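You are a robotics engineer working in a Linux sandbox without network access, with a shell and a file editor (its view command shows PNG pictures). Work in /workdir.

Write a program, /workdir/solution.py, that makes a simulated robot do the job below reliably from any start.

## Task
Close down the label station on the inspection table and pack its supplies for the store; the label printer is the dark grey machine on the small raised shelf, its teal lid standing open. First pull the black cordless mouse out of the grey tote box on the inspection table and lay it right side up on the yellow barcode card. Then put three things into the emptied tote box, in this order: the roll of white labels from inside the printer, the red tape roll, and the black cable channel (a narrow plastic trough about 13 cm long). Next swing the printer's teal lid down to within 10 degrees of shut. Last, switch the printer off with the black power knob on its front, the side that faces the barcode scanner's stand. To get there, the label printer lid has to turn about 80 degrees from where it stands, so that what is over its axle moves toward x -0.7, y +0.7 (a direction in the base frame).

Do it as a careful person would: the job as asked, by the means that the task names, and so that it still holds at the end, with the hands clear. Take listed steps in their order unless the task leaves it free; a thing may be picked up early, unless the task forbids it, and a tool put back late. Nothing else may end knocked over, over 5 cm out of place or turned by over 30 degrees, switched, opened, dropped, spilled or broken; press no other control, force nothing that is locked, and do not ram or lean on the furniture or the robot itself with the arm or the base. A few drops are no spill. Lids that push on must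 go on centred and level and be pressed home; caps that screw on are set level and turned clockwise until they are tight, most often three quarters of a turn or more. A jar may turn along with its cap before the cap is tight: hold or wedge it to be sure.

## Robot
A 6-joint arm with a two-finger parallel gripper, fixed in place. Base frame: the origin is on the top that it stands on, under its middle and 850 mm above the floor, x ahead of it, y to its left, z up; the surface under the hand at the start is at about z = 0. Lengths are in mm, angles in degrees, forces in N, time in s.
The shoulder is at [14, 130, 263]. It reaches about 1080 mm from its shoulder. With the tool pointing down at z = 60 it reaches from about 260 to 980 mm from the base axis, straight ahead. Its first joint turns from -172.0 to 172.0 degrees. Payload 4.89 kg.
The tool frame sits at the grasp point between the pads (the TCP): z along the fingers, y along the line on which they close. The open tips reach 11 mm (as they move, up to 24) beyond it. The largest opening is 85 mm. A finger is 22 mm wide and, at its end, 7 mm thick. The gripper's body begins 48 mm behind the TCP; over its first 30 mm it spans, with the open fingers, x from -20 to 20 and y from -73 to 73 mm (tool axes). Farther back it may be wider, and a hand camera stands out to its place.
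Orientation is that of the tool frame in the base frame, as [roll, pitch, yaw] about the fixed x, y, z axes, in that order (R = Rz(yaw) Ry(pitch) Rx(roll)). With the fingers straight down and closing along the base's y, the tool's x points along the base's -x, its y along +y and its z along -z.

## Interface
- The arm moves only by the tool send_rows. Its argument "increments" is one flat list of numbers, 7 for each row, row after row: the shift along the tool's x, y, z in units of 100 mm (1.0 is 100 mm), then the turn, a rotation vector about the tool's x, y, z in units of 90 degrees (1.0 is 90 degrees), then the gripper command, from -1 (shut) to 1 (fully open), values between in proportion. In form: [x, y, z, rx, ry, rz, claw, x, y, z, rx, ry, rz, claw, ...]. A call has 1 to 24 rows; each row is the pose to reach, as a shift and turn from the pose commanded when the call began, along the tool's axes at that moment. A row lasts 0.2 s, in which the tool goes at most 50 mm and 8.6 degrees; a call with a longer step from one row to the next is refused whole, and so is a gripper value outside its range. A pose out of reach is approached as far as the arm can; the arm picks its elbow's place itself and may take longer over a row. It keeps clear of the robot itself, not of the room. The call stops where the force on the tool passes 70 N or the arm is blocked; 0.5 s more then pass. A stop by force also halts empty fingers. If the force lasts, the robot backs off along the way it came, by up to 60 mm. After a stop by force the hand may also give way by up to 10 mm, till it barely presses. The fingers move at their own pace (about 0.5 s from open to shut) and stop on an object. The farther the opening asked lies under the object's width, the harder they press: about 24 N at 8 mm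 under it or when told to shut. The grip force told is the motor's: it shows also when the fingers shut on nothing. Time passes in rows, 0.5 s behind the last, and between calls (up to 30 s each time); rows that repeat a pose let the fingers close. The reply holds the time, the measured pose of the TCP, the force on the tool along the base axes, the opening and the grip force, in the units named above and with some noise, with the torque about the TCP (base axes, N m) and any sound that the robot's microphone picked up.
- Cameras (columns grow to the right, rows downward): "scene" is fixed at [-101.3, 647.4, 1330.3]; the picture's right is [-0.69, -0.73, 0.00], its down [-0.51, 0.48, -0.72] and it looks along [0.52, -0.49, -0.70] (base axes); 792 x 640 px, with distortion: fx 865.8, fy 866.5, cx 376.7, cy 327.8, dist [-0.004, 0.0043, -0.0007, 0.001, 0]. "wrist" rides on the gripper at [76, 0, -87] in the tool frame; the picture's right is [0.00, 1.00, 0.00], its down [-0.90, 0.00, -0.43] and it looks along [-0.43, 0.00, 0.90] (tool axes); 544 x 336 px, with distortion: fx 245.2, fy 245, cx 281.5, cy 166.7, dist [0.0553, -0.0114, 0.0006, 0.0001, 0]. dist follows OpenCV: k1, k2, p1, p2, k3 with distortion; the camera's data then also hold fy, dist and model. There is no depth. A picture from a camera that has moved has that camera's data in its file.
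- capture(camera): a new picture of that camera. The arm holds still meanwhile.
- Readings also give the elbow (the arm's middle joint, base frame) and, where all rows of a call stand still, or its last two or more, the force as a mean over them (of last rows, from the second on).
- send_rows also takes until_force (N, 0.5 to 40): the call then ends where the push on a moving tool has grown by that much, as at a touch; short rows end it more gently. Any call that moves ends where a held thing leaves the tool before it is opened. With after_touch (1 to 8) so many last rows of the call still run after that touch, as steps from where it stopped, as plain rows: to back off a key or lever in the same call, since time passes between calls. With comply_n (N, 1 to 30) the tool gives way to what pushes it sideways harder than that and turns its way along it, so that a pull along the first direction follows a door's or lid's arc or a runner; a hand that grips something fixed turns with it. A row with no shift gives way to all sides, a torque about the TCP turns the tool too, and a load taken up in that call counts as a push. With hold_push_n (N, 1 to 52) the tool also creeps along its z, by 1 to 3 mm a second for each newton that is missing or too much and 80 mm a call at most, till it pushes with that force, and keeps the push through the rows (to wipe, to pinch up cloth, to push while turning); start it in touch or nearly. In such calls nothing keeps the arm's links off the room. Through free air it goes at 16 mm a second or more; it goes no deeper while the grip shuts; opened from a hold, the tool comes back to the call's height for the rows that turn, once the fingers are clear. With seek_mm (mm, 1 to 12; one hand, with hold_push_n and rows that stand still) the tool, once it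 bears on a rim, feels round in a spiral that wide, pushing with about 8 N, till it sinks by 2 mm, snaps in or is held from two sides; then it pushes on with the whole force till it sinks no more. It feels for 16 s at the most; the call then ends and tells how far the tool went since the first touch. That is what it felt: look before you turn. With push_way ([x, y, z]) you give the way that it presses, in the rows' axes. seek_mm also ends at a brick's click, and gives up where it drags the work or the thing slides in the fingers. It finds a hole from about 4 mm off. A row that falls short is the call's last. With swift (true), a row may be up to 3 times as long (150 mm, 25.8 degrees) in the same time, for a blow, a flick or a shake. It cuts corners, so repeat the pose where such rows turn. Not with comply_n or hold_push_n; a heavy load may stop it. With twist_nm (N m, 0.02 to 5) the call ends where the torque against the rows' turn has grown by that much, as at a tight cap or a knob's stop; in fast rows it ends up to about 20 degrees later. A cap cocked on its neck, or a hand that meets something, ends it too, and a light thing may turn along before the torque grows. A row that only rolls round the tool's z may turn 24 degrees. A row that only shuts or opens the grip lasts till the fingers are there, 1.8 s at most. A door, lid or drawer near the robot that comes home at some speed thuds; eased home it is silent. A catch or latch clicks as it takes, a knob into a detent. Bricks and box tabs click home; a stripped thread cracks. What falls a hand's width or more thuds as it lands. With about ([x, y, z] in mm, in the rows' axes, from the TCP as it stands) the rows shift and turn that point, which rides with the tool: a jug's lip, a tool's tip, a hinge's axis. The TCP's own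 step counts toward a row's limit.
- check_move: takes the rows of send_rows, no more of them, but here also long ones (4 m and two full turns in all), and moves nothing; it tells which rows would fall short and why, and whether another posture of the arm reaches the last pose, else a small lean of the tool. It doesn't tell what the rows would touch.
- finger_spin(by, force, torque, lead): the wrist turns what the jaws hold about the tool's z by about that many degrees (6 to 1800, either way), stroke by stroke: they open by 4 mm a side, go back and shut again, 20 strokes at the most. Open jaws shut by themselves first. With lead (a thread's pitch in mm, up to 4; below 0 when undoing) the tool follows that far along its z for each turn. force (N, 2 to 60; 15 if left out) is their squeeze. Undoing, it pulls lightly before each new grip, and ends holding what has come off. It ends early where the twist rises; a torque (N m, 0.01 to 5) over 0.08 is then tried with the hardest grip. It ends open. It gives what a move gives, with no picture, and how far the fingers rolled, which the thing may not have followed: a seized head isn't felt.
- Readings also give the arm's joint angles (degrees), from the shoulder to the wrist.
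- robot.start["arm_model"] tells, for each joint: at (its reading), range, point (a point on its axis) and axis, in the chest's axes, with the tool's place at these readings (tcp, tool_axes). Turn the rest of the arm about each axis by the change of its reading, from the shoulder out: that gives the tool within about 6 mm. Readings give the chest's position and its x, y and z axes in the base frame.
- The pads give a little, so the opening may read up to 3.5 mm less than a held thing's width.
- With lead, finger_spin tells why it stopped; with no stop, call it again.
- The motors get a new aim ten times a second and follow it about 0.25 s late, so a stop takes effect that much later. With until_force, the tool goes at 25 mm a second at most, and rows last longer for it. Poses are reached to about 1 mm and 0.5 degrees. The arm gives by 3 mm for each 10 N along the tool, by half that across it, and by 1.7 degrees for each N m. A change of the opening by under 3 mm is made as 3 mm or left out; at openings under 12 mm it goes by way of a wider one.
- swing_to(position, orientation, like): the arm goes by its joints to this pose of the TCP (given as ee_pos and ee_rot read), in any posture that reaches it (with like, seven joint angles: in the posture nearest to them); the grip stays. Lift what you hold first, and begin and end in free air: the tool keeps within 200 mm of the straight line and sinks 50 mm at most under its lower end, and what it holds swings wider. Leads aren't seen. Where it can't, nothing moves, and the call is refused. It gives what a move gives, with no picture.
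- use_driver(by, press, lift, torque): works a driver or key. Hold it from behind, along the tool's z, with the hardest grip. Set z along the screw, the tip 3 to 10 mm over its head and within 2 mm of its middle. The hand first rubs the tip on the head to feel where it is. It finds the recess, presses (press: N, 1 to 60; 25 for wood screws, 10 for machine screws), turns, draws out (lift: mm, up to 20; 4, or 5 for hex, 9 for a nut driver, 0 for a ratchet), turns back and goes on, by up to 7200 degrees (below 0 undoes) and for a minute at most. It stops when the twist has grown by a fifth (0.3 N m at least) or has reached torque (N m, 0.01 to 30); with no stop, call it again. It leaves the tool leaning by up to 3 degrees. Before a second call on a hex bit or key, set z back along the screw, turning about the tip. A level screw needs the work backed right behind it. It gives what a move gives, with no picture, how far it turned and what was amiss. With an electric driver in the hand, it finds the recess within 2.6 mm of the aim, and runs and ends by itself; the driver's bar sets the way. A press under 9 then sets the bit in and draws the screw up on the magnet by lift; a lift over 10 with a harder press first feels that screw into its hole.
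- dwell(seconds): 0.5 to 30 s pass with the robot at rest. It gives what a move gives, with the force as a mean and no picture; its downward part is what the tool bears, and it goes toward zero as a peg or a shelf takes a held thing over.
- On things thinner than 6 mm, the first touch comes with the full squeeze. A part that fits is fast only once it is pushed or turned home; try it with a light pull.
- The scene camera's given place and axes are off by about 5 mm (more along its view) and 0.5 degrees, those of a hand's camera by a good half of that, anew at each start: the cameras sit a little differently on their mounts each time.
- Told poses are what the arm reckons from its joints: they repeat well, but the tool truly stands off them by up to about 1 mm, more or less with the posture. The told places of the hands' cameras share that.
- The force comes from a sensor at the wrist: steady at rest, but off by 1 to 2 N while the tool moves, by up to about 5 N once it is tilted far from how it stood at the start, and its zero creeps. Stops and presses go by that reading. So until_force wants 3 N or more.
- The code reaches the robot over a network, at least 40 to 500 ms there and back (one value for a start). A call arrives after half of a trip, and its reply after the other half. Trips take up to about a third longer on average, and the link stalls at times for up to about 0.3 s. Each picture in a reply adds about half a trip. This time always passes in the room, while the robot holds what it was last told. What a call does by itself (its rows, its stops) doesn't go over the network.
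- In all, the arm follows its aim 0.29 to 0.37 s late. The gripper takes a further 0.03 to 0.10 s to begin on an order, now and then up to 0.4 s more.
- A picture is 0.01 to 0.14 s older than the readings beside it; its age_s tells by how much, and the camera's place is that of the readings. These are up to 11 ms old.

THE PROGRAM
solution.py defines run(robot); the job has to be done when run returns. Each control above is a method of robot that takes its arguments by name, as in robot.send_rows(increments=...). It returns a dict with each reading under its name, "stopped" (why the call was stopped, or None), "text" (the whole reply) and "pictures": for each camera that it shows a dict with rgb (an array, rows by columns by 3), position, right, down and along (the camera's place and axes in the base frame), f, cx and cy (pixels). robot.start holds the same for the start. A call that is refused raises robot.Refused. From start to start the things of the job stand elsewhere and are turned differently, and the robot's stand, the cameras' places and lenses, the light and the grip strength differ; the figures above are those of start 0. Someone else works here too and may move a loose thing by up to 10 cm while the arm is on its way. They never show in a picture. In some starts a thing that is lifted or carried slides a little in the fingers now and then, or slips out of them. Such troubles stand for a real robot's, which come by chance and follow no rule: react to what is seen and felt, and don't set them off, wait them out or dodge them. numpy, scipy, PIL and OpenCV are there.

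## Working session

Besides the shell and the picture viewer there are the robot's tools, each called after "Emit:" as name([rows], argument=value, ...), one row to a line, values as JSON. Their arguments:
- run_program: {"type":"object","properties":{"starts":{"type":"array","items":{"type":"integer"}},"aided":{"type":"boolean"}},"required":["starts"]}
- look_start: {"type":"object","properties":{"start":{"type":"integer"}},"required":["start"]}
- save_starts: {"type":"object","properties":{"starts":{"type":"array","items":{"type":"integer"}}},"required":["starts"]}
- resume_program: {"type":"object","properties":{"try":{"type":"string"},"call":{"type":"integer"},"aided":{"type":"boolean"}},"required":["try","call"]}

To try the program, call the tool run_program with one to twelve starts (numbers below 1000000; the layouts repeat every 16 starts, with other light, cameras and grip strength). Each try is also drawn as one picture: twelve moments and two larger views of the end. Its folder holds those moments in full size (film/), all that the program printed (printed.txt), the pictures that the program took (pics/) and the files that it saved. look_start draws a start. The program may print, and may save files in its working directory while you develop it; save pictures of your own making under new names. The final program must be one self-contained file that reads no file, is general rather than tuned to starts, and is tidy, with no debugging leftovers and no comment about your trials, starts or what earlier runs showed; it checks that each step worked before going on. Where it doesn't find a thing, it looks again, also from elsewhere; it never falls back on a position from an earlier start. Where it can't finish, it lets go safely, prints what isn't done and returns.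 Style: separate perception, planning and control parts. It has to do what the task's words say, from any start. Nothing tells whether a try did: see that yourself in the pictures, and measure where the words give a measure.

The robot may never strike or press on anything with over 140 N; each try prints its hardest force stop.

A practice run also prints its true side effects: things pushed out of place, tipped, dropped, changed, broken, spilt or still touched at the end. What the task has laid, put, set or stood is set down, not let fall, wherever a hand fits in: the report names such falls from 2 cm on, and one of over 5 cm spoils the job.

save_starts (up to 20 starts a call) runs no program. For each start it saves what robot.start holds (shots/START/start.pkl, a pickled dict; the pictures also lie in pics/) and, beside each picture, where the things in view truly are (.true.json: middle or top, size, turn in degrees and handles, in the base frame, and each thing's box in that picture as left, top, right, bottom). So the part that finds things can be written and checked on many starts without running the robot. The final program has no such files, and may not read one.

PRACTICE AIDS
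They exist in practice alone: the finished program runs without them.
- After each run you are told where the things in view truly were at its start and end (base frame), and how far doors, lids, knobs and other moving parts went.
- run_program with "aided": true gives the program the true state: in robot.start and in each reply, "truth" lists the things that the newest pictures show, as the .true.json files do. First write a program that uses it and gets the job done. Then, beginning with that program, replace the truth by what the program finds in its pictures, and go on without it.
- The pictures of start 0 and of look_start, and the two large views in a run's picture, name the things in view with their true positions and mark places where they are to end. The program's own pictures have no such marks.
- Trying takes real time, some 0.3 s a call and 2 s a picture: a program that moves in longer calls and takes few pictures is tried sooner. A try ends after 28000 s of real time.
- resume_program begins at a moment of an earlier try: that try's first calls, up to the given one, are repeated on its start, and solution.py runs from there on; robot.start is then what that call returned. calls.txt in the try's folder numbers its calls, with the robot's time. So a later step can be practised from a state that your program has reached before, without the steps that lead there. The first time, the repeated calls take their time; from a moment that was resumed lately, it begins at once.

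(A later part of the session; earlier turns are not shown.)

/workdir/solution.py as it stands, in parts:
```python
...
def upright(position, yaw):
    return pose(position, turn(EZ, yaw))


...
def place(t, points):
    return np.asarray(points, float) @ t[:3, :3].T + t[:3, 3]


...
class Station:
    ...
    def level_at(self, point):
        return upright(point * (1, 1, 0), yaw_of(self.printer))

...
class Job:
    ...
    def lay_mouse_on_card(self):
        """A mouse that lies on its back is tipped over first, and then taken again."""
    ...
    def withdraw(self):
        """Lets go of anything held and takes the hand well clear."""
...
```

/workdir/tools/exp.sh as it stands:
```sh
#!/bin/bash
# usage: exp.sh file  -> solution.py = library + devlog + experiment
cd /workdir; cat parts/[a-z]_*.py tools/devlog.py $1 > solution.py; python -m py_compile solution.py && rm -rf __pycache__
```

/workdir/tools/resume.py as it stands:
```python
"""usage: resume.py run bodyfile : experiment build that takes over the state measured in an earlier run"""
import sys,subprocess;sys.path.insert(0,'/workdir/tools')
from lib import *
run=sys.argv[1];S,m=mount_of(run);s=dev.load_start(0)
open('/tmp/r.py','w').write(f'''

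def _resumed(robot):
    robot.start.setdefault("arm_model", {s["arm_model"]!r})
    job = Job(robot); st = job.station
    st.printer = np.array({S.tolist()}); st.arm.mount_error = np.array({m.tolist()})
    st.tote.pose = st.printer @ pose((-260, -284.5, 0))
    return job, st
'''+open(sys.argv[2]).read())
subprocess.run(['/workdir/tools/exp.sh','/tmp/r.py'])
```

```bash
cd /workdir && cat parts/d_plan.py
```

```text
# ======================================================================================
# Planning: the station's shape, views, grips, and the moves at the printer
# ======================================================================================

def station_blocks(printer):
    """The fixed furniture, in the frame of the printer that is part of it."""
    monitor = [((-205, 47, 502), (-181, 600, 818)), ((-185, 120, 540), (-145, 460, 770))]
    gantry = [((-153, 162, 0), (-107, 208, 1300)), ((-153, -1500, 897), (-107, 208, 1300))]
    shelf = [((-227, -177, 174), (87, 167, 201)), ((-211, -160, 145), (71, 167, 180))]
    machine = [((-151, -138, 200), (79, 138, 286)), ((-151, -138, 280), (-79, 138, 381), 12),
               ((-165, -106, 299), (-150, -74, 331))]
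    cradle = [((-50, 37, 280), (50, 44, 325)), ((-50, -44, 280), (50, -37, 325))]
    parts_bin = [((-30, -30, 0), (195, 150, 130))]
    clamp = [((-262, -525, 0), (-216, -478, 23)), ((-272, -521, 0), (-206, -492, 5)),
             ((-259, -474, 0), (-221, -455, 60)), ((-225, -474, 0), (-200, -455, 36))]
    scanner = [block(printer @ upright((-452, 50, 0), -125), (-70, -42, 105), (64, 42, 278)),
               block(printer, (-485, 10, 0), (-375, 120, 20))]
    return [block(printer, *box) for box in monitor + gantry + shelf + machine + cradle + parts_bin + clamp] + scanner


def lid_blocks(printer, angle, handle=True):
    boxes = [((-6, -141, -5), (157, 141, 3)), ((147, -141, -107), (157, 141, 3)),
             ((-3, -141, -107), (157, -133, 3)), ((-3, 133, -107), (157, 141, 3))]
    return [block(printer @ lid_frame(angle), *box) for box in boxes + [((150, -54, -29), (199, 54, -14))] * handle]


def tote_blocks(tote):
    walls = [((-151, -101, 0), (151, -88, 100)), ((-151, 88, 0), (151, 101, 100)),
             ((-151, -101, 0), (-138, 101, 100)), ((138, -101, 0), (151, 101, 100))]
    return [block(tote, *wall) for wall in walls]


TOTE_FLOOR, TOTE_INSIDE = 4.0, np.array([138.0, 88.0])
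TABLE_MIDDLE, TABLE_HALF = np.array([-90.0, -400.0, 0.0]), np.array([540.0, 580.0])
SURVEY_SPOTS = [(150, -230, 0), (-60, -500, 0), (-20, -220, 0), (290, -130, 0), (220, -480, 0), (-260, -600, 0),
                (0, -760, 0), (-330, -90, 0), (-480, -280, 0), (-90, -60, 0), (280, -760, 0)]
PANEL_EYES = [((-400, -230, 450), 50), ((-340, -30, 390), 20), ((-290, -220, 320), 20), ((-320, -80, 340), 20),
              ((-380, -130, 420), 20), ((-330, -270, 400), 20)]
LID_EYES = [(-30, -410, 500), (-120, -380, 560), (40, -400, 420)]
KNOB_EYES = [(-320, -70, 290), (-330, -110, 320), (-300, -40, 310)]
NO_CLUTTER = np.zeros((0, 3))

# A thing in one way of resting: its size, its width between the fingers, the places along it where it can be taken,
# how high over its foot the finger tips then are (None for a wheel, which is taken by its faces at any angle), how far
# it stands out beyond the edges of its look, and how deep the finger tips sink in to slide it (None if they mustn't).
Shape = namedtuple("Shape", "look size width offsets tip_height margin dip", defaults=(None,) * 5)
MOUSE = Shape(MOUSE_UPRIGHT, (110, 60, 34), 60, (0, -12, 12), 4, 1.5, 0)
MOUSE_ON_BACK = MOUSE._replace(look=MOUSE_UPTURNED, offsets=(-32, 32), tip_height=8, margin=8)
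ROLL = Shape(ROLL_LYING, (77, 60, 77), 60, (0,), None, 3)
TAPE = Shape(TAPE_FLAT, (68, 68, 19), 68, (0,), 3, 1, 17)
CHANNEL = Shape(CHANNEL_FLAT, (130, 39, 24), 26, (-21, 21), 3, 6, 22)
TOTE = Shape(TOTE_OPEN, (300, 200, 100))
CARD = Shape(CARD_FLAT, (100, 65, 1))
FALLEN_ROLL = [ROLL._replace(look=ROLL_ON_WHITE), Shape(ROLL_ON_END, (77, 77, 60), 77, (0,), 32, 1)]
FALLEN_TAPE = [Shape(TAPE_ON_EDGE, (68, 19, 68), 19, (0,), None, 1)]
FALLEN_CHANNEL = [CHANNEL._replace(look=CHANNEL_UPTURNED, dip=0),
                  Shape(CHANNEL_ON_SIDE, (130, 24, 39), 14, (-21, 21), 8, 6, 0)]

Grip = namedtuple("Grip", "tool tilt cost")
Landing = namedtuple("Landing", "cost index tool hover")
Pick = namedtuple("Pick", "grip landing awkward")
DOWN = np.diag([-1.0, 1.0, -1.0])
HOVER = 135.0
AXLE_BEYOND_TCP = 32.0


def shape_block(shape, where, grown=0.0):
    half = np.array(shape.size) / 2 + grown
    return block(where @ pose(shape.size[2] / 2 * EZ), -half, half, min(shape.size) / 5)


def foot_down(shape, where):
    """The same room taken by a thing, with its top and foot swapped if it lies upside down."""
    return where @ pose(shape.size[2] * EZ, turn(EX, 180)) if where[2, 2] < -0.3 else where


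def outline_points(shape, where):
    return place(where, np.c_[rectangle(*shape.size[:2], min(shape.size[:2]) / 5), np.full(8, shape.size[2])])


def load_balls(shape, grip):
    points = shape.look.edges.thinned(48).point
    return np.c_[place(inverse(grip.tool), points), np.full(len(points), shape.margin)]


def opening_for(shape):
    return min(85, max(shape.width + 22, shape.size[1] + 10))


def release_opening(shape):
    return min(85, shape.width + 12)


def is_wheel(shape):
    return shape.tip_height is None


def grips(shape):
    """Tool poses in the thing's frame, with the fingers closing level across it."""
    found = []
    for yaw in range(0, 360, 180 if shape.look.period else 15):
        for tilt in (0, 10, -10, 20, -20, 32, -32, 45, -45, 58, -58):
            rotation = turn(EZ, yaw) @ turn(EY, tilt) @ DOWN
            z = rotation[:, 2]
            for offset in shape.offsets:
                if is_wheel(shape):
                    tcp = shape.size[2] / 2 * EZ - AXLE_BEYOND_TCP * z
                else:
                    tip = offset * EX + (shape.tip_height + 11 * np.hypot(*z[:2])) * EZ + 8 * z * (1, 1, 0)
                    tcp = tip - tip_reach(shape.width) * z
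                found.append(Grip(pose(tcp, rotation), tilt, 0.12 * abs(tilt) + 0.25 * abs(offset)))
    return found


def leant(shape, grip, lean):
    """A grip tipped sideways, for the wrist to pass an obstacle. The thing rolls square to the pads as they shut."""
    pivot = grip.tool[:3, 3] + (tip_reach(shape.width) - 5) * grip.tool[:3, 2]
    rolled = swung(pivot, np.cross(grip.tool[:3, 1], EZ), lean) @ grip.tool
    return shifted(rolled, shape.width / 2 * abs(np.sin(np.radians(lean))) * EZ)


def places_on_card(card):
    """Poses for the mouse with their costs: the nearer to the card's middle and line, the better."""
    spots = [(x, y, yaw) for x in range(-28, 29, 7) for y in range(-20, 21, 5) for yaw in range(0, 360, 15)]
    poses = np.array([card @ upright((x, y, 1), yaw) for x, y, yaw in spots])
    return poses, np.array([0.02 * x * x + 0.04 * y * y + 8 * abs(np.sin(np.radians(yaw))) for x, y, yaw in spots])


def places_to_turn_over(planner, middle):
    """Poses for an upturned mouse, with their costs: on one end and past upright, so that it tips onto its foot.

    That takes a slanting grip. For any other grip there are level poses, in which the slanting one has room.
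    """
    spots = [(x, y, yaw) for x in range(-60, 61, 20) for y in range(-60, 61, 20) for yaw in range(0, 360, 15)]
    level = np.array([middle @ upright((x, y, 0), yaw) for x, y, yaw in spots])
    costs = np.array([0.15 * np.hypot(x, y) for x, y, _ in spots])
    leaning = [level @ pose((40, 0, 56), turn(EY, -118) @ turn(EZ, end)) @ pose((0, 0, -17)) for end in (0, 180)]
    slanting = next(grip for grip in grips(MOUSE_ON_BACK) if grip.tilt == -32)
    room = np.min([planner.clearance(planner.kin.solve(level @ backed(slanting.tool, distance)), landing=True)
                   for distance in (0, HOVER / 2, HOVER)], axis=0)
    return np.concatenate([*leaning, level]), np.r_[costs, costs, costs + 30 + 4 * tightness(room - 5)]


def places_in_tote(tote, shape, wanted, tape=None):
    """Poses in the tote with their costs: the nearer to the wanted place along it, the better.

    Should there be no room on its floor, the tape, if its pose is given, serves as a shelf.
    """
    yaws = range(0, 360, 90 if is_wheel(shape) else 30)
    spots = [(x, y, yaw) for x in range(-102, 103, 6) for y in range(-50, 51, 10) for yaw in yaws]
    poses = [tote @ upright((x, y, TOTE_FLOOR), yaw) for x, y, yaw in spots]
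    costs = [(0.3 if abs(wanted) > 50 else 0.12) * abs(x - wanted) + 0.02 * abs(y) for x, y, _ in spots]
    if tape is not None:
        shelf = shifted(tape, (TAPE.size[2] + shape.margin + 6) * EZ)
        poses += [shelf @ upright((x, y, 0), yaw) for x, y in [(0, 0), *circle(9, 8)] for yaw in range(0, 360, 15)]
    return np.array(poses), np.r_[costs, [20.0] * (len(poses) - len(costs))]


def places_on_table(middle):
    spots = [(x, y, yaw) for x in range(-100, 101, 25) for y in range(-100, 101, 25) for yaw in range(0, 360, 45)]
    return np.array([upright(middle + (x, y, 0), yaw) for x, y, yaw in spots]), np.zeros(len(spots))


def tightness(clearance):
    return np.where(clearance < 1.5, np.inf, np.maximum(15 - clearance, 0) ** 2 / 10)


def landings(planner, tools, costs, clutter, reference, height=HOVER):
    """Yields the tool poses that can be reached from above, about the cheapest first, each with its hover pose."""
    tips = tools[:, None, :3, 3] + planner.tips[:, :3] @ tools[:, :3, :3].transpose(0, 2, 1)
    room = (room_among(planner.blocks, tips) - planner.tips[:, 3]).min(axis=1)
    q = planner.kin.solve(tools)
    costs = costs + 0.01 * joint_distance(q, reference)
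    if len(clutter):
        apart = spatial.cKDTree(clutter[:, :2]).query(tips[..., :2], distance_upper_bound=30)[0] - planner.tips[:, 3]
        costs = costs + np.clip(12 - np.where(tips[..., 2] < 28, apart, 30).min(axis=1), 0, 12) ** 2 / 8
    hovers = np.array([tools, tools])
    hovers[0, :, 2, 3] += height
    hovers[1, :, :3, 3] -= height * np.minimum(tools[:, :3, 2], (1, 1, -0.65))
    usable = ~np.isnan(planner.kin.solve(hovers)[:, 0]).reshape(2, -1)
    usable &= tools[:, 2, 2] < [[-0.93], [0]]
    kept = np.flatnonzero((room > 1.5) & ~np.isnan(q[:, 0]) & usable.any(axis=0))
    kept = kept[np.argsort(costs[kept] + tightness(room[kept]))[:1200]]
    bounds = costs[kept] + tightness(planner.clearance(q[kept], landing=True))
    ready = []
    for bound, k in sorted(zip(bounds, kept))[:120]:
        ready.sort(key=lambda landing: -landing.cost)
        while ready and ready[-1].cost <= bound:
            yield ready.pop()
        if np.isinf(bound):
            break
        options = [(n + tightness(planner.path_clearance([tools[k], *line(tools[k], hover, 8)], landing=True)), hover)
                   for n, hover in enumerate(hovers[:, k]) if usable[n, k] and planner.path_clearance([hover]) > 5]
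        cost, hover = min(options, key=lambda option: option[0], default=(np.inf, None))
        if np.isfinite(cost):
            ready.append(Landing(costs[k] + cost, k, tools[k], hover))
    yield from sorted(ready, key=lambda landing: landing.cost)


def touches(shape, where):
    """Poses of the shut hand with its tips' lowest edge just over a thing's top, and their costs."""
    points = place(where, shape.look.edges.point)
    highest = points[points[:, 2] > points[:, 2].max() - 8].mean(axis=0)
    top = where @ pose(shape.size[2] * EZ) if is_level(where) else upright(highest + 4 * EZ, 0)
    poses, costs = [], []
    for tilt in (0, 12, 24, 34, 42, 48, 54, 60):
        for yaw, spin in product(range(0, 360, 15 if tilt else 360), range(0, 360, 30)):
            rotation = turn(EZ, yaw) @ turn(EY, tilt) @ DOWN @ turn(EZ, spin)
            edge = rotation @ np.r_[(11, 7) * np.clip(-3 * rotation[2, :2], -1, 1), tip_reach(0)]
            for offset in (0, 30, -30, 52, -52) if shape.size[0] > 120 and is_level(where) else (0,):
                poses.append(top @ pose((offset, 0, 6) - edge, rotation))
                costs.append(0.05 * tilt + 0.03 * abs(offset))
    return np.array(poses), np.array(costs)


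def freer_places(blocks, shape, where, clutter):
    """Level shifts along which a thing can slide to where the hand has more room over it, the best first."""
    shifts = np.array([np.r_[step, 0] for distance in (30, 55, 80, 105, 135) for step in circle(distance, 24)])
    edges = place(where, shape.look.edges.thinned(32).point)
    swept = edges + np.linspace(0.2, 1, 5)[:, None, None, None] * shifts[:, None]
    column = where[:3, 3] + shifts[:, None] + np.arange(60, 400, 40)[:, None] * EZ
    free = room_among(blocks, swept).min(axis=(0, 2))
    room = room_among(blocks, column).min(axis=1)
    costs = 0.15 * np.linalg.norm(shifts, axis=1) - np.minimum(room, 85) - 4 * np.minimum(free, 3)
    if len(clutter):
        costs += 25 * (spatial.cKDTree(clutter[:, :2]).query(swept[..., :2])[0].min(axis=(0, 2)) < 6)
    return shifts[np.argsort(costs)[:8]]


def camera_turns(sides):
    """Turns of a camera that put what it faced above the middle of its picture, and to the given sides."""
    return np.array([pose((0, 0, 0), turn(EZ, roll) @ turn(EY, side) @ turn(EX, -up))
                     for roll in range(0, 360, 20) for up in (4, 14, 24) for side in sides])


def eyes_over(target, distance, wanted=(0, 0)):
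    """Places to look down on a point from, each with a cost: how far it is off the wanted lean and bearing."""
    angles = [wanted, (0, 0), *product((18, 36, 54), range(0, 360, 45))]
    best, *ways = (turn(EZ, bearing) @ turn(EY, lean) @ EZ for lean, bearing in angles)
    return [(target + distance * way, 12 * np.linalg.norm(way - best)) for way in ways]


def eyes_near(frame, eye, cost_per_mm=0.05):
    shifts = np.array([(0, 0, 0), (0, -30, 0), (0, 0, 30), (-30, 0, 0), (-25, -50, 40)])
    return [(place(frame, eye + shift), cost_per_mm * np.linalg.norm(shift)) for shift in shifts]


def ranked_views(planner, hand_camera, screens, eyes, points, reference, margin, sides):
    """Tool poses from which the hand camera sees most of the points, the best first."""
    turns, tools, costs, open_rays = camera_turns(sides) @ inverse(hand_camera.pose), [], [], []
    for eye, cost in eyes:
        free = distance_to_blocks(eye, unit(points - eye), screens) > np.linalg.norm(points - eye, axis=1) - 8
        tools += list(tool_pose(eye, points.mean(axis=0) - eye, np.array([0.8, 0.6, 0.01])) @ turns)
        costs += [cost] * len(turns)
        open_rays += [free] * len(turns)
    tools = np.array(tools)
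    local = (points - tools[:, None, :3, 3]) @ tools[:, :3, :3]
    seen = (hand_camera.shows(local) & np.array(open_rays)).mean(axis=1)
    border = np.abs(2 * hand_camera.project(local) / hand_camera.size - 1).max(axis=(1, 2))
    q = planner.kin.solve(tools)
    clearance = planner.clearance(q)
    costs = (np.array(costs) + 60 * (1 - seen) + 6 * np.minimum(border, 1) + 0.03 * joint_distance(q, reference)
             + 0.3 * np.maximum(margin + 15 - clearance, 0))
    return [tools[k] for k in np.argsort(costs) if clearance[k] >= margin and seen[k] > 0.3]


# Stations of the tool in the printer's frame: x, y, z, then its lean sideways, its pitch from straight down, its yaw.
WAY_TO_WINDOW = np.array([(-200, -90, 480, 40, 60, 0), (-85, -20, 470, 40, 52, 0), (-58, 0, 409, 4, 62, 0)], float)


def station_poses(frame, stations):
    flat = np.reshape(stations, (-1, 6))
    poses = stacked(flat[:, :3], Rotation.from_euler("xyz", flat[:, 3:] * (1, -1, 1) + (180, 0, 0), degrees=True))
    return (frame @ poses).reshape(np.shape(stations)[:-1] + (4, 4))


def stations_of(poses):
    angles = Rotation.from_matrix(poses[:, :3, :3]).as_euler("xyz", degrees=True)
    return np.c_[poses[:, :3, 3], wrap(angles - (180, 0, 0)) * (1, -1, 1)]


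def way_to_roll(kinematics, blocks, printer, roll):
    """Tool poses from the window between the printer's head and its lid to a grip on the roll, or None.

    Two stations and the grip's angles are varied at random, round after round, toward the widest clearance.
    A roll that is wedged aslant is met halfway; the pads square it up as they shut.
    """
    axle, window = inverse(printer) @ roll @ pose(ROLL.size[2] / 2 * EZ), WAY_TO_WINDOW[-1]
    axle = axle @ upright((0, 0, 0), 180 * (axle[0, 0] < 0))
    slant = np.degrees(np.arcsin(axle[2, 1]))
    axle = axle @ pose((0, 0, 0), turn(EX, -slant / 2)) @ pose(-0.16 * slant * EY)
    blocks = [b for b in blocks if block_distance(place(printer, window[:3]), b) < 260]
    hand = Planner(kinematics, blocks + [shape_block(ROLL, roll, -3)], opening_for(ROLL))
    rims = Edges.prism(circle(38), -29, 29, 1, 16).moved(shifted(ON_SIDE, AXLE_BEYOND_TCP * EZ)).point

    def ways(choices):
        pointed = station_poses(np.eye(4), np.c_[np.zeros((len(choices), 3)), choices[:, 12:]])
        own = stations_of(pointed @ pose(-AXLE_BEYOND_TCP * EZ))
        near, grip = (stations_of(station_poses(axle, s)) for s in (own + choices[:, 6:12], own))
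        corners = [window + 0 * grip, (window + grip) / 2 + choices[:, :6], near, grip]
        stations = [a + s * (b - a) for a, b in zip(corners, corners[1:]) for s in np.arange(1, 6) / 5]
        return station_poses(printer, np.stack(stations, axis=1))

    def clearances(poses):
        points = poses[..., None, :3, 3] + rims @ np.swapaxes(poses[..., :3, :3], -1, -2)
        free = hand.clearance(kinematics.solve(poses)).reshape(poses.shape[:-2])
        return free, room_among(blocks, points).min(axis=-1)

    usual = np.array([7, 0, -2, 0, 3, 0, -3, 0, 12, 0, 6, 0, 0, 30, 0], float)
    scale = np.array([8, 8, 8, 4, 6, 4, 6, 4, 5, 3, 5, 3, 3, 8, 3], float)
    mean, spread, random = usual, scale, np.random.default_rng(0)
    for _ in range(14):
        choices = mean + spread * random.standard_normal((60, 15))
        free, free_load = clearances(ways(choices))
        costs = (np.logaddexp.reduce(-np.c_[free, free_load + 6] / 2.5, axis=1)
                 + np.square((choices - usual) / scale) @ np.r_[[0.01] * 12, 0.1, 0.01, 0.1])
        best = choices[np.argsort(costs)[:10]]
        mean, spread = best.mean(axis=0), 0.6 * spread + 0.4 * best.std(axis=0)
    way = ways(mean[None])[0]
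    free, free_load = clearances(way)
    return list(way) if free.min() > 0 and free_load.min() > min(free_load[-1], 0) - 4 else None


LID_HANDLE = np.array([191.5, 0, -21.4])
LID_PULLED = 25
HANDLE_OPENING, KNOB_OPENING = 40, 28


def way_of_handle(kinematics, printer, start):
    """Lid angles from start down, and for each the tool with its fingers on either side of the handle bar."""
    angles = np.linspace(start, LID_PULLED, 2 + int((start - LID_PULLED) / 2))

    def grip(angle, lean):
        pointing = turn(EY, -np.interp(angle, (25, 40, 60, 85), (60, 52, 42, 32))) @ -EZ
        square = tool_pose(place(lid_frame(angle), LID_HANDLE), pointing, np.cross(EY, pointing))
        return printer @ backed(square @ pose((0, 0, 0), turn(EY, -lean)), 10)

    def clearance(angle, lean):
        blocks = station_blocks(printer) + lid_blocks(printer, angle, handle=False)
        return Planner(kinematics, blocks, HANDLE_OPENING).path_clearance([grip(angle, lean)])

    best = max((25, 32, 18, 40), key=lambda lean: min(8, *(clearance(angle, lean) for angle in angles[::3])))
    return angles, [grip(angle, best) for angle in angles]


def way_of_push(kinematics, printer, start):
    """Lid angles from over start to past shut, and for each the tool with its shut finger tips on the lid's top."""
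    angles = np.linspace(start + 4, -4, 23)
    spots = [place(lid_frame(angle), (125, 70, 0)) for angle in angles]
    ways = [[printer @ backed(tool_pose(spot, (0.3, 0.15, -1), turn(EZ, yaw) @ EY), tip_reach(0)) for spot in spots]
            for yaw in (0, 45, -45, 180)]
    planner = Planner(kinematics, station_blocks(printer), 0)
    return angles, max(ways, key=lambda way: min(planner.path_clearance(way), 25))


def way_of_knob(kinematics, blocks, printer, start):
    """Tool poses in the printer's frame that turn the knob off, tilted in its blade's plane to pass over the shelf."""
    def grip(angle, tilt):
        blade = knob_pointer(angle)
        pointing = np.cos(np.radians(tilt)) * EX - np.sin(np.radians(tilt)) * blade
        upper_corner = 23.5 * pointing + 11 * np.cross(pointing, np.cross(blade, EX))
        return tool_pose(KNOB + 2 * blade - upper_corner, pointing, np.cross(blade, EX))

    angles = np.linspace(start, KNOB_OFF, 2 + int(abs(start - KNOB_OFF) / 4))
    ways = np.array([[grip(angle, tilt) for angle in angles] for tilt in (38, 42, 34, 46)])
    planner = Planner(kinematics, blocks, KNOB_OPENING)
    return max(ways, key=lambda way: min(planner.path_clearance([printer @ backed(t, 6) for t in way]), 6))
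```

```bash
cd /workdir && sed -n 40,70p runs/024_start130/calls.txt | cut -c1-170; grep -n "SLIP" runs/024_start130/log.txt; cat runs/024_start130/printed.txt | head -30
```

```text
40 116.2 s capture
41 119.9 s send_rows
42 126.5 s send_rows
43 128.3 s send_rows
44 130.9 s send_rows
45 133.6 s send_rows
46 136.4 s send_rows
47 138.4 s send_rows
48 141.3 s send_rows
49 141.8 s capture
50 145.5 s send_rows
51 146.0 s capture
52 147.2 s capture
53 153.9 s send_rows
54 158.5 s send_rows
55 158.9 s capture
56 162.7 s send_rows
57 163.2 s capture
58 168.2 s send_rows
59 168.6 s capture
60 174.4 s send_rows
61 174.9 s capture
62 178.7 s send_rows
63 179.2 s capture
64 185.4 s send_rows
65 189.0 s send_rows
66 189.5 s capture
67 195.4 s send_rows
68 195.8 s capture
69 199.9 s send_rows
70 200.3 s capture
44:[21] SLIP mouse at (-260.0,-282.5,63.1|-89,t10)
67:[33] SLIP mouse at (-233.5,-281.1,63.1|-90,t10)
92:[47] SLIP mouse at (-137.1,-389.3,187.9|-65,t26)
slip mouse
slip mouse
slip mouse
Stopped, as the mouse was not found. Not done: lay the mouse on the card; put the label roll into the tote; put the red tape into the tote; put the cable channel into the tote; shut the printer's lid; switch the printer off.
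[] calls 85 wall 656 cpu 33
```

```bash
cd /workdir && cat > /tmp/body130.py <<'EOF'


def _run(robot):
    job, st = _resumed(robot)
    st.card.pose = upright((94, -495, 0), 52)
    st.mouse.has_fallen = True
    st.mouse.hint = st.level_at(place(st.printer, (-137, -389, 0)))
    job.lay_mouse_on_card()
    print("mouse done")
    job.withdraw()
EOF
python tools/resume.py 024_start130 /tmp/body130.py; tail -30 solution.py | cut -c1-160
```

```text
Station.check_load = _checked
_wrap(None, "way_to_roll", lambda r, *a: f"{r and [_fmt(t) for t in r[4::5]]}")
_init = Station.__init__
def _i(s, robot): _L["st"] = s; _init(s, robot)
Station.__init__ = _i
_run = run
def run(robot):
    _L["f"] = open("log.txt", "w"); t0 = _time.time()
    try: _run(robot)
    except Exception: _log(_tb.format_exc()); print(_tb.format_exc()[-1500:])
    print([l for l in _L["st"].arm.reading["text"].splitlines() if "hardest" in l], "calls", _L["n"], "wall", round(_time.time() - t0), "cpu", round(_time.proce
_wrap(None, "search_tumbled", lambda r, *a: f"{r and _fmt(r[0].pose)} z{r and r[0].pose[2,2].round(2)} {[(round(s.quality,2), round(float(s.share),1)) for s in 


def _resumed(robot):
    robot.start.setdefault("arm_model", {'at': [19.37, -9.96, 0.0, 57.04, 47.13, 89.96, 19.37], 'range': [[-170.0, 170.0], [-95.0, 112.0], [0.0, 0.0], [2.0, 164
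    job = Job(robot); st = job.station
    st.printer = np.array([[0.0006981316440878294, 0.9999997563060742, 0.0, 614.44], [-0.9999997563060742, 0.0006981316440878294, 0.0, -508.38], [0.0, 0.0, 1.0,
    st.tote.pose = st.printer @ pose((-260, -284.5, 0))
    return job, st


def _run(robot):
    job, st = _resumed(robot)
    st.card.pose = upright((94, -495, 0), 52)
    st.mouse.has_fallen = True
    st.mouse.hint = st.level_at(place(st.printer, (-137, -389, 0)))
    job.lay_mouse_on_card()
    print("mouse done")
    job.withdraw()
```

Emit:
resume_program(try="024_start130", call=51)

```text
start 130: the program ran to its end; ended at 672 s after 179 calls; force stops 0; side effects: none; picture: runs/027_start130/film.png
truly, at the start (base frame, mm): cordless mouse middle [330.0, -250.0, 21.0], turned 90.0 degrees; route card middle [94.0, -495.0, 0.0], turned 52.0 degrees; label roll middle [615.0, -510.0, 324.0], turned -180.0 degrees; order 4107 tote box top [330.0, -250.0, 4.0], turned 90.0 degrees; tape roll middle [372.0, -472.0, 10.0], turned -94.0 degrees; cable channel middle [373.0, -653.0, 12.0], turned 93.0 degrees; label printer lid middle [615.0, -546.0, 493.0], turned to 85.0 degrees (shut 0.0, open 85.0); label printer power switch middle [545.0, -348.0, 240.0], turned to 90.0 degrees (shut 0.0, open 90.0); barcode scanner middle [664.0, -58.0, 194.0], turned 145.0 degrees; label printer print button middle [525.0, -353.0, 315.0], slid to -0.0 (shut 0.0, open 5.0)
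truly, at the end (base frame, mm): cordless mouse middle [99.0, -495.0, 18.0], turned 142.0 degrees; route card middle [98.0, -494.0, 0.0], turned 52.0 degrees; label roll middle [615.0, -510.0, 324.0], turned -180.0 degrees; order 4107 tote box top [334.0, -250.0, 4.0], turned 91.0 degrees; tape roll middle [372.0, -472.0, 10.0], turned -94.0 degrees; cable channel middle [373.0, -653.0, 12.0], turned 93.0 degrees; label printer lid middle [615.0, -546.0, 493.0], turned to 85.0 degrees (shut 0.0, open 85.0); label printer power switch middle [545.0, -348.0, 240.0], turned to 90.0 degrees (shut 0.0, open 90.0); label printer print button middle [525.0, -353.0, 315.0], slid to -0.0 (shut 0.0, open 5.0); tote box middle [334.0, -250.0, 50.0], turned 91.0 degrees; barcode scanner middle [664.0, -58.0, 194.0], turned 145.0 degrees; grey holder clamp middle [152.0, -276.0, 41.0], turned to 0.0 degrees (shut 0.0, open 90.0); harness connector middle [140.0, -112.0, 11.0], turned 17.0 degrees
truly, parts that move: label printer lid turns from 0 (shut) to 85 (open) degrees: 85 at the start, 85 to 85 on the way, 85 at the end; label printer power switch turns from 0 (shut) to 90 (open) degrees: 90 at the start, 90 to 90 on the way, 90 at the end; label printer print button slides from 0 (shut) to 5 (open) mm: -0 at the start, -0 to -0 on the way, -0 at the end; grey holder clamp turns from 0 (shut) to 90 (open) degrees: 0 at the start, 0 to 0 on the way, 0 at the end; blue holder clamp turns from 0 (shut) to 90 (open) degrees: 0 at the start, 0 to 0 on the way, 0 at the end
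mouse done
[] calls 179 wall 1260 cpu 69
```

```bash
cd /workdir && grep -v "_send\|picture" runs/027_start130/log.txt | cut -c1-190 | head -120
```

```text
[2] sightings mouse (-232.7,-225.0,4.0|152,t0)1.00/0.3 (-200.5,-241.6,4.0|153,t0)0.60/0.3 (-257.3,-212.3,4.0|152,t0)0.52/0.2 0.3s
[4] sightings mouse (-171.6,-218.7,4.0|68,t0)0.42/0.8 (-196.3,-222.6,4.0|135,t0)0.38/0.8 (-178.5,-235.5,4.0|82,t0)0.26/0.8 0.7s
[5] sightings mouse (107.4,-211.2,0.0|2,t0)0.53/0.4 (121.8,-211.5,0.0|6,t0)0.44/0.4 (122.1,-211.5,0.0|6,t0)0.44/0.4 0.3s
[13] search_tumbled (-189.6,-246.4,66.1|-41,t70) z-0.35 [(np.float64(1.0), 0.8), (np.float64(1.0), 0.8), (np.float64(1.0), 0.8), (np.float64(1.0), 0.8)] 2.2s
[23] search_tumbled (-210.9,-229.2,59.2|-42,t73) z0.3 [(np.float64(1.0), 1.0), (np.float64(1.0), 1.0), (np.float64(0.57), 1.0), (np.float64(0.96), 1.0)] 2.3s
[25] sightings tote box (-258.6,-283.6,0.0|0,t0)0.87/0.9 (-258.6,-283.6,0.0|0,t0)0.87/0.9 (-253.6,-284.4,-0.0|175,t0)0.74/0.9 1.3s
[25] sightings red tape roll (-36.8,-241.7,-0.0|0,t0)1.00/0.9 (-89.2,-252.1,0.0|-25,t0)0.38/0.3 (-90.2,-247.9,0.0|10,t0)0.31/0.3 0.0s
[25] sightings cable channel (143.2,-240.6,0.0|3,t0)0.74/0.7 (142.3,-240.7,0.0|3,t0)0.74/0.7 (-410.4,-258.8,0.0|90,t0)0.84/0.4 0.3s
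[25] sightings mouse (-203.2,-233.4,4.0|-39,t73)0.86/1.0#1 (-199.3,-215.1,4.0|106,t0)0.67/0.6 (-195.8,-241.4,4.0|101,t0)0.26/0.8#1 0.8s
[25] plan_pick None 0.2s
[25] clutter 0 0.0s
[29] slide_out mouse True 0.3s
[32] sightings mouse (-61.5,-241.9,0.0|0,t0)0.69/0.6 (-73.7,-231.1,-0.0|146,t0)0.50/0.6 (-199.3,-217.6,4.0|65,t0)0.40/0.8 0.7s
[34] sightings mouse (-222.1,-232.6,4.0|154,t0)0.71/0.9#1 (-222.0,-232.6,4.0|-26,t0)0.71/0.9#1 (-213.3,-217.7,4.0|119,t0)0.65/0.7 0.8s
[35] sightings mouse (-167.8,-216.3,4.0|64,t0)0.60/0.8 (-205.8,-208.9,4.0|0,t0)0.55/0.8 (-200.5,-227.4,4.0|-33,t0)0.47/0.7 0.8s
[43] search_tumbled (-210.9,-229.2,57.2|139,t72) z0.31 [(np.float64(0.93), 1.0), (np.float64(0.9), 1.0), (np.float64(0.78), 0.8), (np.float64(0.82), 0.8)] 2.1s
[52] search_tumbled (-209.5,-227.5,56.0|142,t71) z0.32 [(np.float64(0.91), 0.8), (np.float64(0.98), 0.8), (np.float64(0.51), 0.7), (np.float64(1.0), 0.8)] 2.2s
[54] sightings tote box (-258.6,-283.7,0.0|0,t0)0.89/0.9 (-258.6,-283.7,0.0|0,t0)0.89/0.9 (-260.7,-289.2,-0.0|3,t0)0.85/0.9 1.2s
[54] sightings cable channel (143.3,-240.8,0.0|3,t0)0.69/0.8 (143.2,-240.8,0.0|3,t0)0.69/0.8 (163.3,-238.2,0.0|5,t0)0.35/0.6 0.3s
[54] sightings mouse (-203.1,-227.9,4.0|145,t71)0.77/1.0#1 (-201.3,-216.1,4.0|112,t0)0.66/0.6 (-184.8,-208.2,4.0|64,t0)0.61/0.6 0.7s
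[54] plan_pick None 0.2s
[54] clutter 0 0.0s
[57] slide_out mouse True 0.3s
[59] sightings mouse (267.7,-683.3,0.0|75,t0)0.79/0.5 (-210.0,-234.4,4.0|73,t0)0.47/0.7 (-57.0,-228.4,-0.0|153,t0)0.82/0.3 0.7s
[62] sightings mouse (-203.1,-227.9,4.0|145,t0)0.00/0.0 (-203.1,-227.9,4.0|145,t0)0.00/0.0#1 0.0s
[63] sightings mouse (-182.0,-205.4,4.0|56,t0)0.60/0.8 (-218.2,-218.4,4.0|155,t0)0.55/0.7 (-223.9,-223.9,4.0|147,t0)0.41/0.7 0.7s
[71] search_tumbled (-207.3,-246.0,64.6|139,t65) z-0.43 [(np.float64(0.89), 1.0), (np.float64(0.89), 1.0), (np.float64(0.7), 1.0), (np.float64(1.0), 0.8)] 2.2s
[80] search_tumbled (-226.4,-227.7,52.3|141,t65) z0.43 [(np.float64(0.88), 1.0), (np.float64(0.95), 1.0), (np.float64(0.66), 0.9), (np.float64(0.92), 0.8)] 1.9s
[82] sightings tote box (-259.5,-280.4,0.0|1,t0)0.88/0.9 (-259.5,-280.4,0.0|1,t0)0.88/0.9 (-252.6,-284.1,-0.0|174,t0)0.71/0.9 1.1s
[82] sightings cable channel (143.4,-240.7,0.0|3,t0)0.70/0.8 (-411.9,-257.2,0.0|91,t0)0.91/0.3 (200.5,-243.8,0.0|172,t0)0.54/0.5 0.3s
[82] sightings mouse (-220.5,-222.8,4.0|140,t65)0.55/1.0#1 (-217.4,-217.6,4.0|112,t0)0.63/0.6 (-173.4,-225.5,4.0|23,t0)0.38/0.8#1 0.7s
[83] plan_pick mouse tilt -32 cost 7.0 (-215.3,-244.9,67.8|132,t33) False 0.7s
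[85] sightings mouse (-233.1,-221.0,4.0|136,t0)0.41/0.8 (-232.3,-215.4,4.0|140,t65)0.34/1.0#1 (-200.0,-219.4,4.0|51,t0)0.34/0.8 0.8s
[85] clutter 0 0.0s
[85] plan_pick mouse tilt -32 cost 5.8 (-215.3,-244.9,67.8|132,t33) False 0.7s
[94] sightings barcode card (-14.3,-518.8,0.0|142,t0)1.00/1.0 (-14.3,-518.8,0.0|142,t0)1.00/1.0 (-29.1,-537.8,0.0|142,t0)0.32/0.8 0.1s
[94] sightings cable channel (-127.9,-743.5,-0.0|38,t0)0.70/0.7 (-72.2,-699.4,-0.0|41,t0)0.31/1.0 (-103.6,-722.5,-0.0|40,t0)0.27/0.8 0.1s
[94] clutter 31 0.0s
[98] still_there barcode card True q=(1.0, np.float64(0.26), array([1.7, 0.3])) 0.0s
[103] set_down True 0.3s
[105] sightings mouse (-13.9,-520.0,1.0|141,t0)1.00/1.0#1 (-13.9,-520.0,0.0|141,t0)1.00/1.0#1 (-13.9,-520.0,0.0|141,t0)1.00/1.0#1 0.1s
[105] sightings cable channel (-29.1,-666.2,-0.0|42,t0)0.19/0.8 (161.4,-516.3,-0.0|39,t0)0.14/0.9 (141.4,-540.3,-0.0|34,t0)0.14/1.0 0.1s
[106] plan_pick mouse tilt -32 cost 23.0 (-43.4,-497.1,32.2|139,t32) True 3.0s
[108] sightings mouse (-13.8,-520.0,1.0|141,t0)1.00/1.0#1 (-13.8,-520.0,0.0|141,t0)1.00/1.0#1 (300.0,-673.2,-0.0|148,t0)0.40/0.5 0.1s
[108] sightings cable channel (-36.3,-672.3,-0.0|42,t0)0.19/0.7 (29.8,-624.2,-0.0|31,t0)0.13/1.0 (143.3,-537.2,-0.0|34,t0)0.11/1.0 0.1s
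[108] plan_pick mouse tilt -32 cost 22.9 (-43.3,-497.1,32.2|139,t32) True 3.1s
[108] clutter 97 0.0s
[114] slide_out mouse True 0.5s
[116] sightings mouse (-13.0,-491.9,0.0|141,t0)0.95/1.0#1 (-13.0,-491.9,1.0|141,t0)0.95/1.0#1 (-17.1,-249.6,0.0|171,t0)0.49/0.4 0.2s
[116] sightings cable channel (156.2,-514.6,-0.0|43,t0)0.23/0.9 (-18.8,-657.3,-0.0|42,t0)0.19/0.9 (-33.7,-670.5,-0.0|43,t0)0.15/0.7 0.1s
[116] plan_pick mouse tilt 45 cost 16.5 (17.5,-516.4,28.5|141,t45) False 4.1s
[117] plan_pick mouse tilt 45 cost 16.5 (17.5,-516.4,28.5|141,t45) False 3.8s
[119] sightings mouse (-12.9,-492.1,0.0|141,t0)1.00/1.0#1 (-12.9,-492.1,-0.0|141,t0)1.00/1.0#1 (-32.2,-494.5,0.0|113,t0)0.24/1.0 0.1s
[119] clutter 51 0.0s
[119] plan_pick mouse tilt 45 cost 19.5 (17.6,-516.7,28.5|141,t45) False 4.2s
[127] sightings barcode card (-14.1,-515.4,0.0|142,t0)1.00/1.0 (-14.1,-515.4,0.0|142,t0)1.00/1.0 (-22.3,-523.6,-0.0|123,t0)0.50/1.0 0.1s
[127] sightings cable channel (-243.4,-207.0,4.0|5,t0)0.28/0.3 (47.9,-617.7,-0.0|36,t0)0.09/0.5 (0.1,-652.2,-0.0|36,t0)0.06/0.6 0.0s
[127] clutter 44 0.0s
[129] still_there barcode card True q=(0.0, np.float64(0.0), array([0., 0.])) 0.0s
[134] set_down True 0.4s
[136] sightings mouse (-14.0,-515.1,0.0|-127,t0)1.00/1.0#1 (-14.0,-515.1,0.0|53,t0)1.00/1.0#1 (-22.8,-510.3,0.0|70,t0)0.34/1.0#1 0.2s
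[136] sightings cable channel (45.6,-614.0,-0.0|41,t0)0.20/1.0 (-29.0,-666.6,-0.0|43,t0)0.19/0.7 (85.0,-579.0,-0.0|39,t0)0.19/1.0 0.1s
[137] plan_pick mouse tilt -32 cost 14.0 (8.7,-485.5,29.1|53,t32) False 2.8s
[140] still_there tote box True q=(0.8, np.float64(0.3), array([3.1, 0.1])) 0.0s
[140] sightings mouse (-13.8,-515.2,0.0|-127,t0)0.96/1.0#1 (-13.8,-515.2,0.0|53,t0)0.96/1.0#1 (-19.3,-512.4,0.0|65,t0)0.50/1.0#1 0.1s
[140] clutter 139 0.0s
[140] plan_pick mouse tilt -32 cost 13.2 (8.9,-485.5,29.1|53,t32) False 2.7s
[148] sightings barcode card (-15.8,-514.9,0.0|142,t0)1.00/1.0 (-15.8,-514.9,0.0|142,t0)1.00/1.0 (-25.7,-522.7,-0.0|120,t0)0.49/1.0 0.1s
[148] sightings cable channel (-129.4,-743.8,-0.0|37,t0)0.71/0.4 (-56.3,-685.5,-0.0|40,t0)0.45/1.0 (-68.7,-695.5,-0.0|41,t0)0.33/1.0 0.1s
[148] clutter 28 0.0s
[150] still_there barcode card True q=(0.0, np.float64(0.0), array([0., 0.])) 0.0s
[156] set_down True 0.4s
[158] sightings mouse (-24.8,-527.7,0.0|51,t0)1.00/1.0 (-24.8,-527.7,0.0|52,t0)1.00/1.0 (-128.1,-315.4,4.0|85,t0)0.55/0.3 0.1s
[158] sightings cable channel (-74.2,-701.4,-0.0|41,t0)0.40/1.0 (-127.7,-748.4,-0.0|42,t0)0.30/1.0 (-45.2,-683.6,-0.0|35,t0)0.24/1.0 0.1s
[159] plan_pick mouse tilt 32 cost 5.5 (-21.5,-523.5,25.1|-129,t32) False 1.8s
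[161] still_there tote box True q=(0.87, np.float64(0.11), array([3.3, 0.5])) 0.0s
[161] sightings mouse (-25.0,-527.9,0.0|-128,t0)1.00/1.0 (-25.0,-527.9,0.0|52,t0)1.00/1.0 (-17.1,-539.6,0.0|28,t0)0.28/1.0 0.1s
[161] clutter 111 0.0s
[161] plan_pick mouse tilt 32 cost 5.2 (-21.7,-523.7,25.1|-128,t32) False 1.9s
[168] sightings barcode card (-14.5,-515.5,0.0|142,t0)1.00/1.0 (-14.5,-515.5,0.0|142,t0)1.00/1.0 (-23.5,-523.7,-0.0|123,t0)0.51/1.0 0.1s
[168] sightings cable channel (44.4,-614.9,-0.0|26,t0)0.18/0.6 (8.0,-646.6,-0.0|36,t0)0.08/0.6 (-11.2,-660.3,-0.0|35,t0)0.07/0.5 0.0s
[168] clutter 39 0.0s
[170] still_there barcode card True q=(0.0, np.float64(0.0), array([0., 0.])) 0.0s
[175] set_down True 0.3s
[177] sightings mouse (-14.5,-514.5,1.0|-38,t0)1.00/1.0 (-14.5,-514.5,0.0|142,t0)1.00/1.0 (-12.7,-515.9,0.0|142,t0)1.00/1.0 0.1s
[177] sightings cable channel (142.8,-240.7,0.0|3,t0)0.96/0.8 (180.4,-238.7,0.0|3,t0)0.64/0.7 (-55.8,-686.3,-0.0|40,t0)0.49/1.0 0.1s
[177] stray_yellow 0.0 0.0s
```

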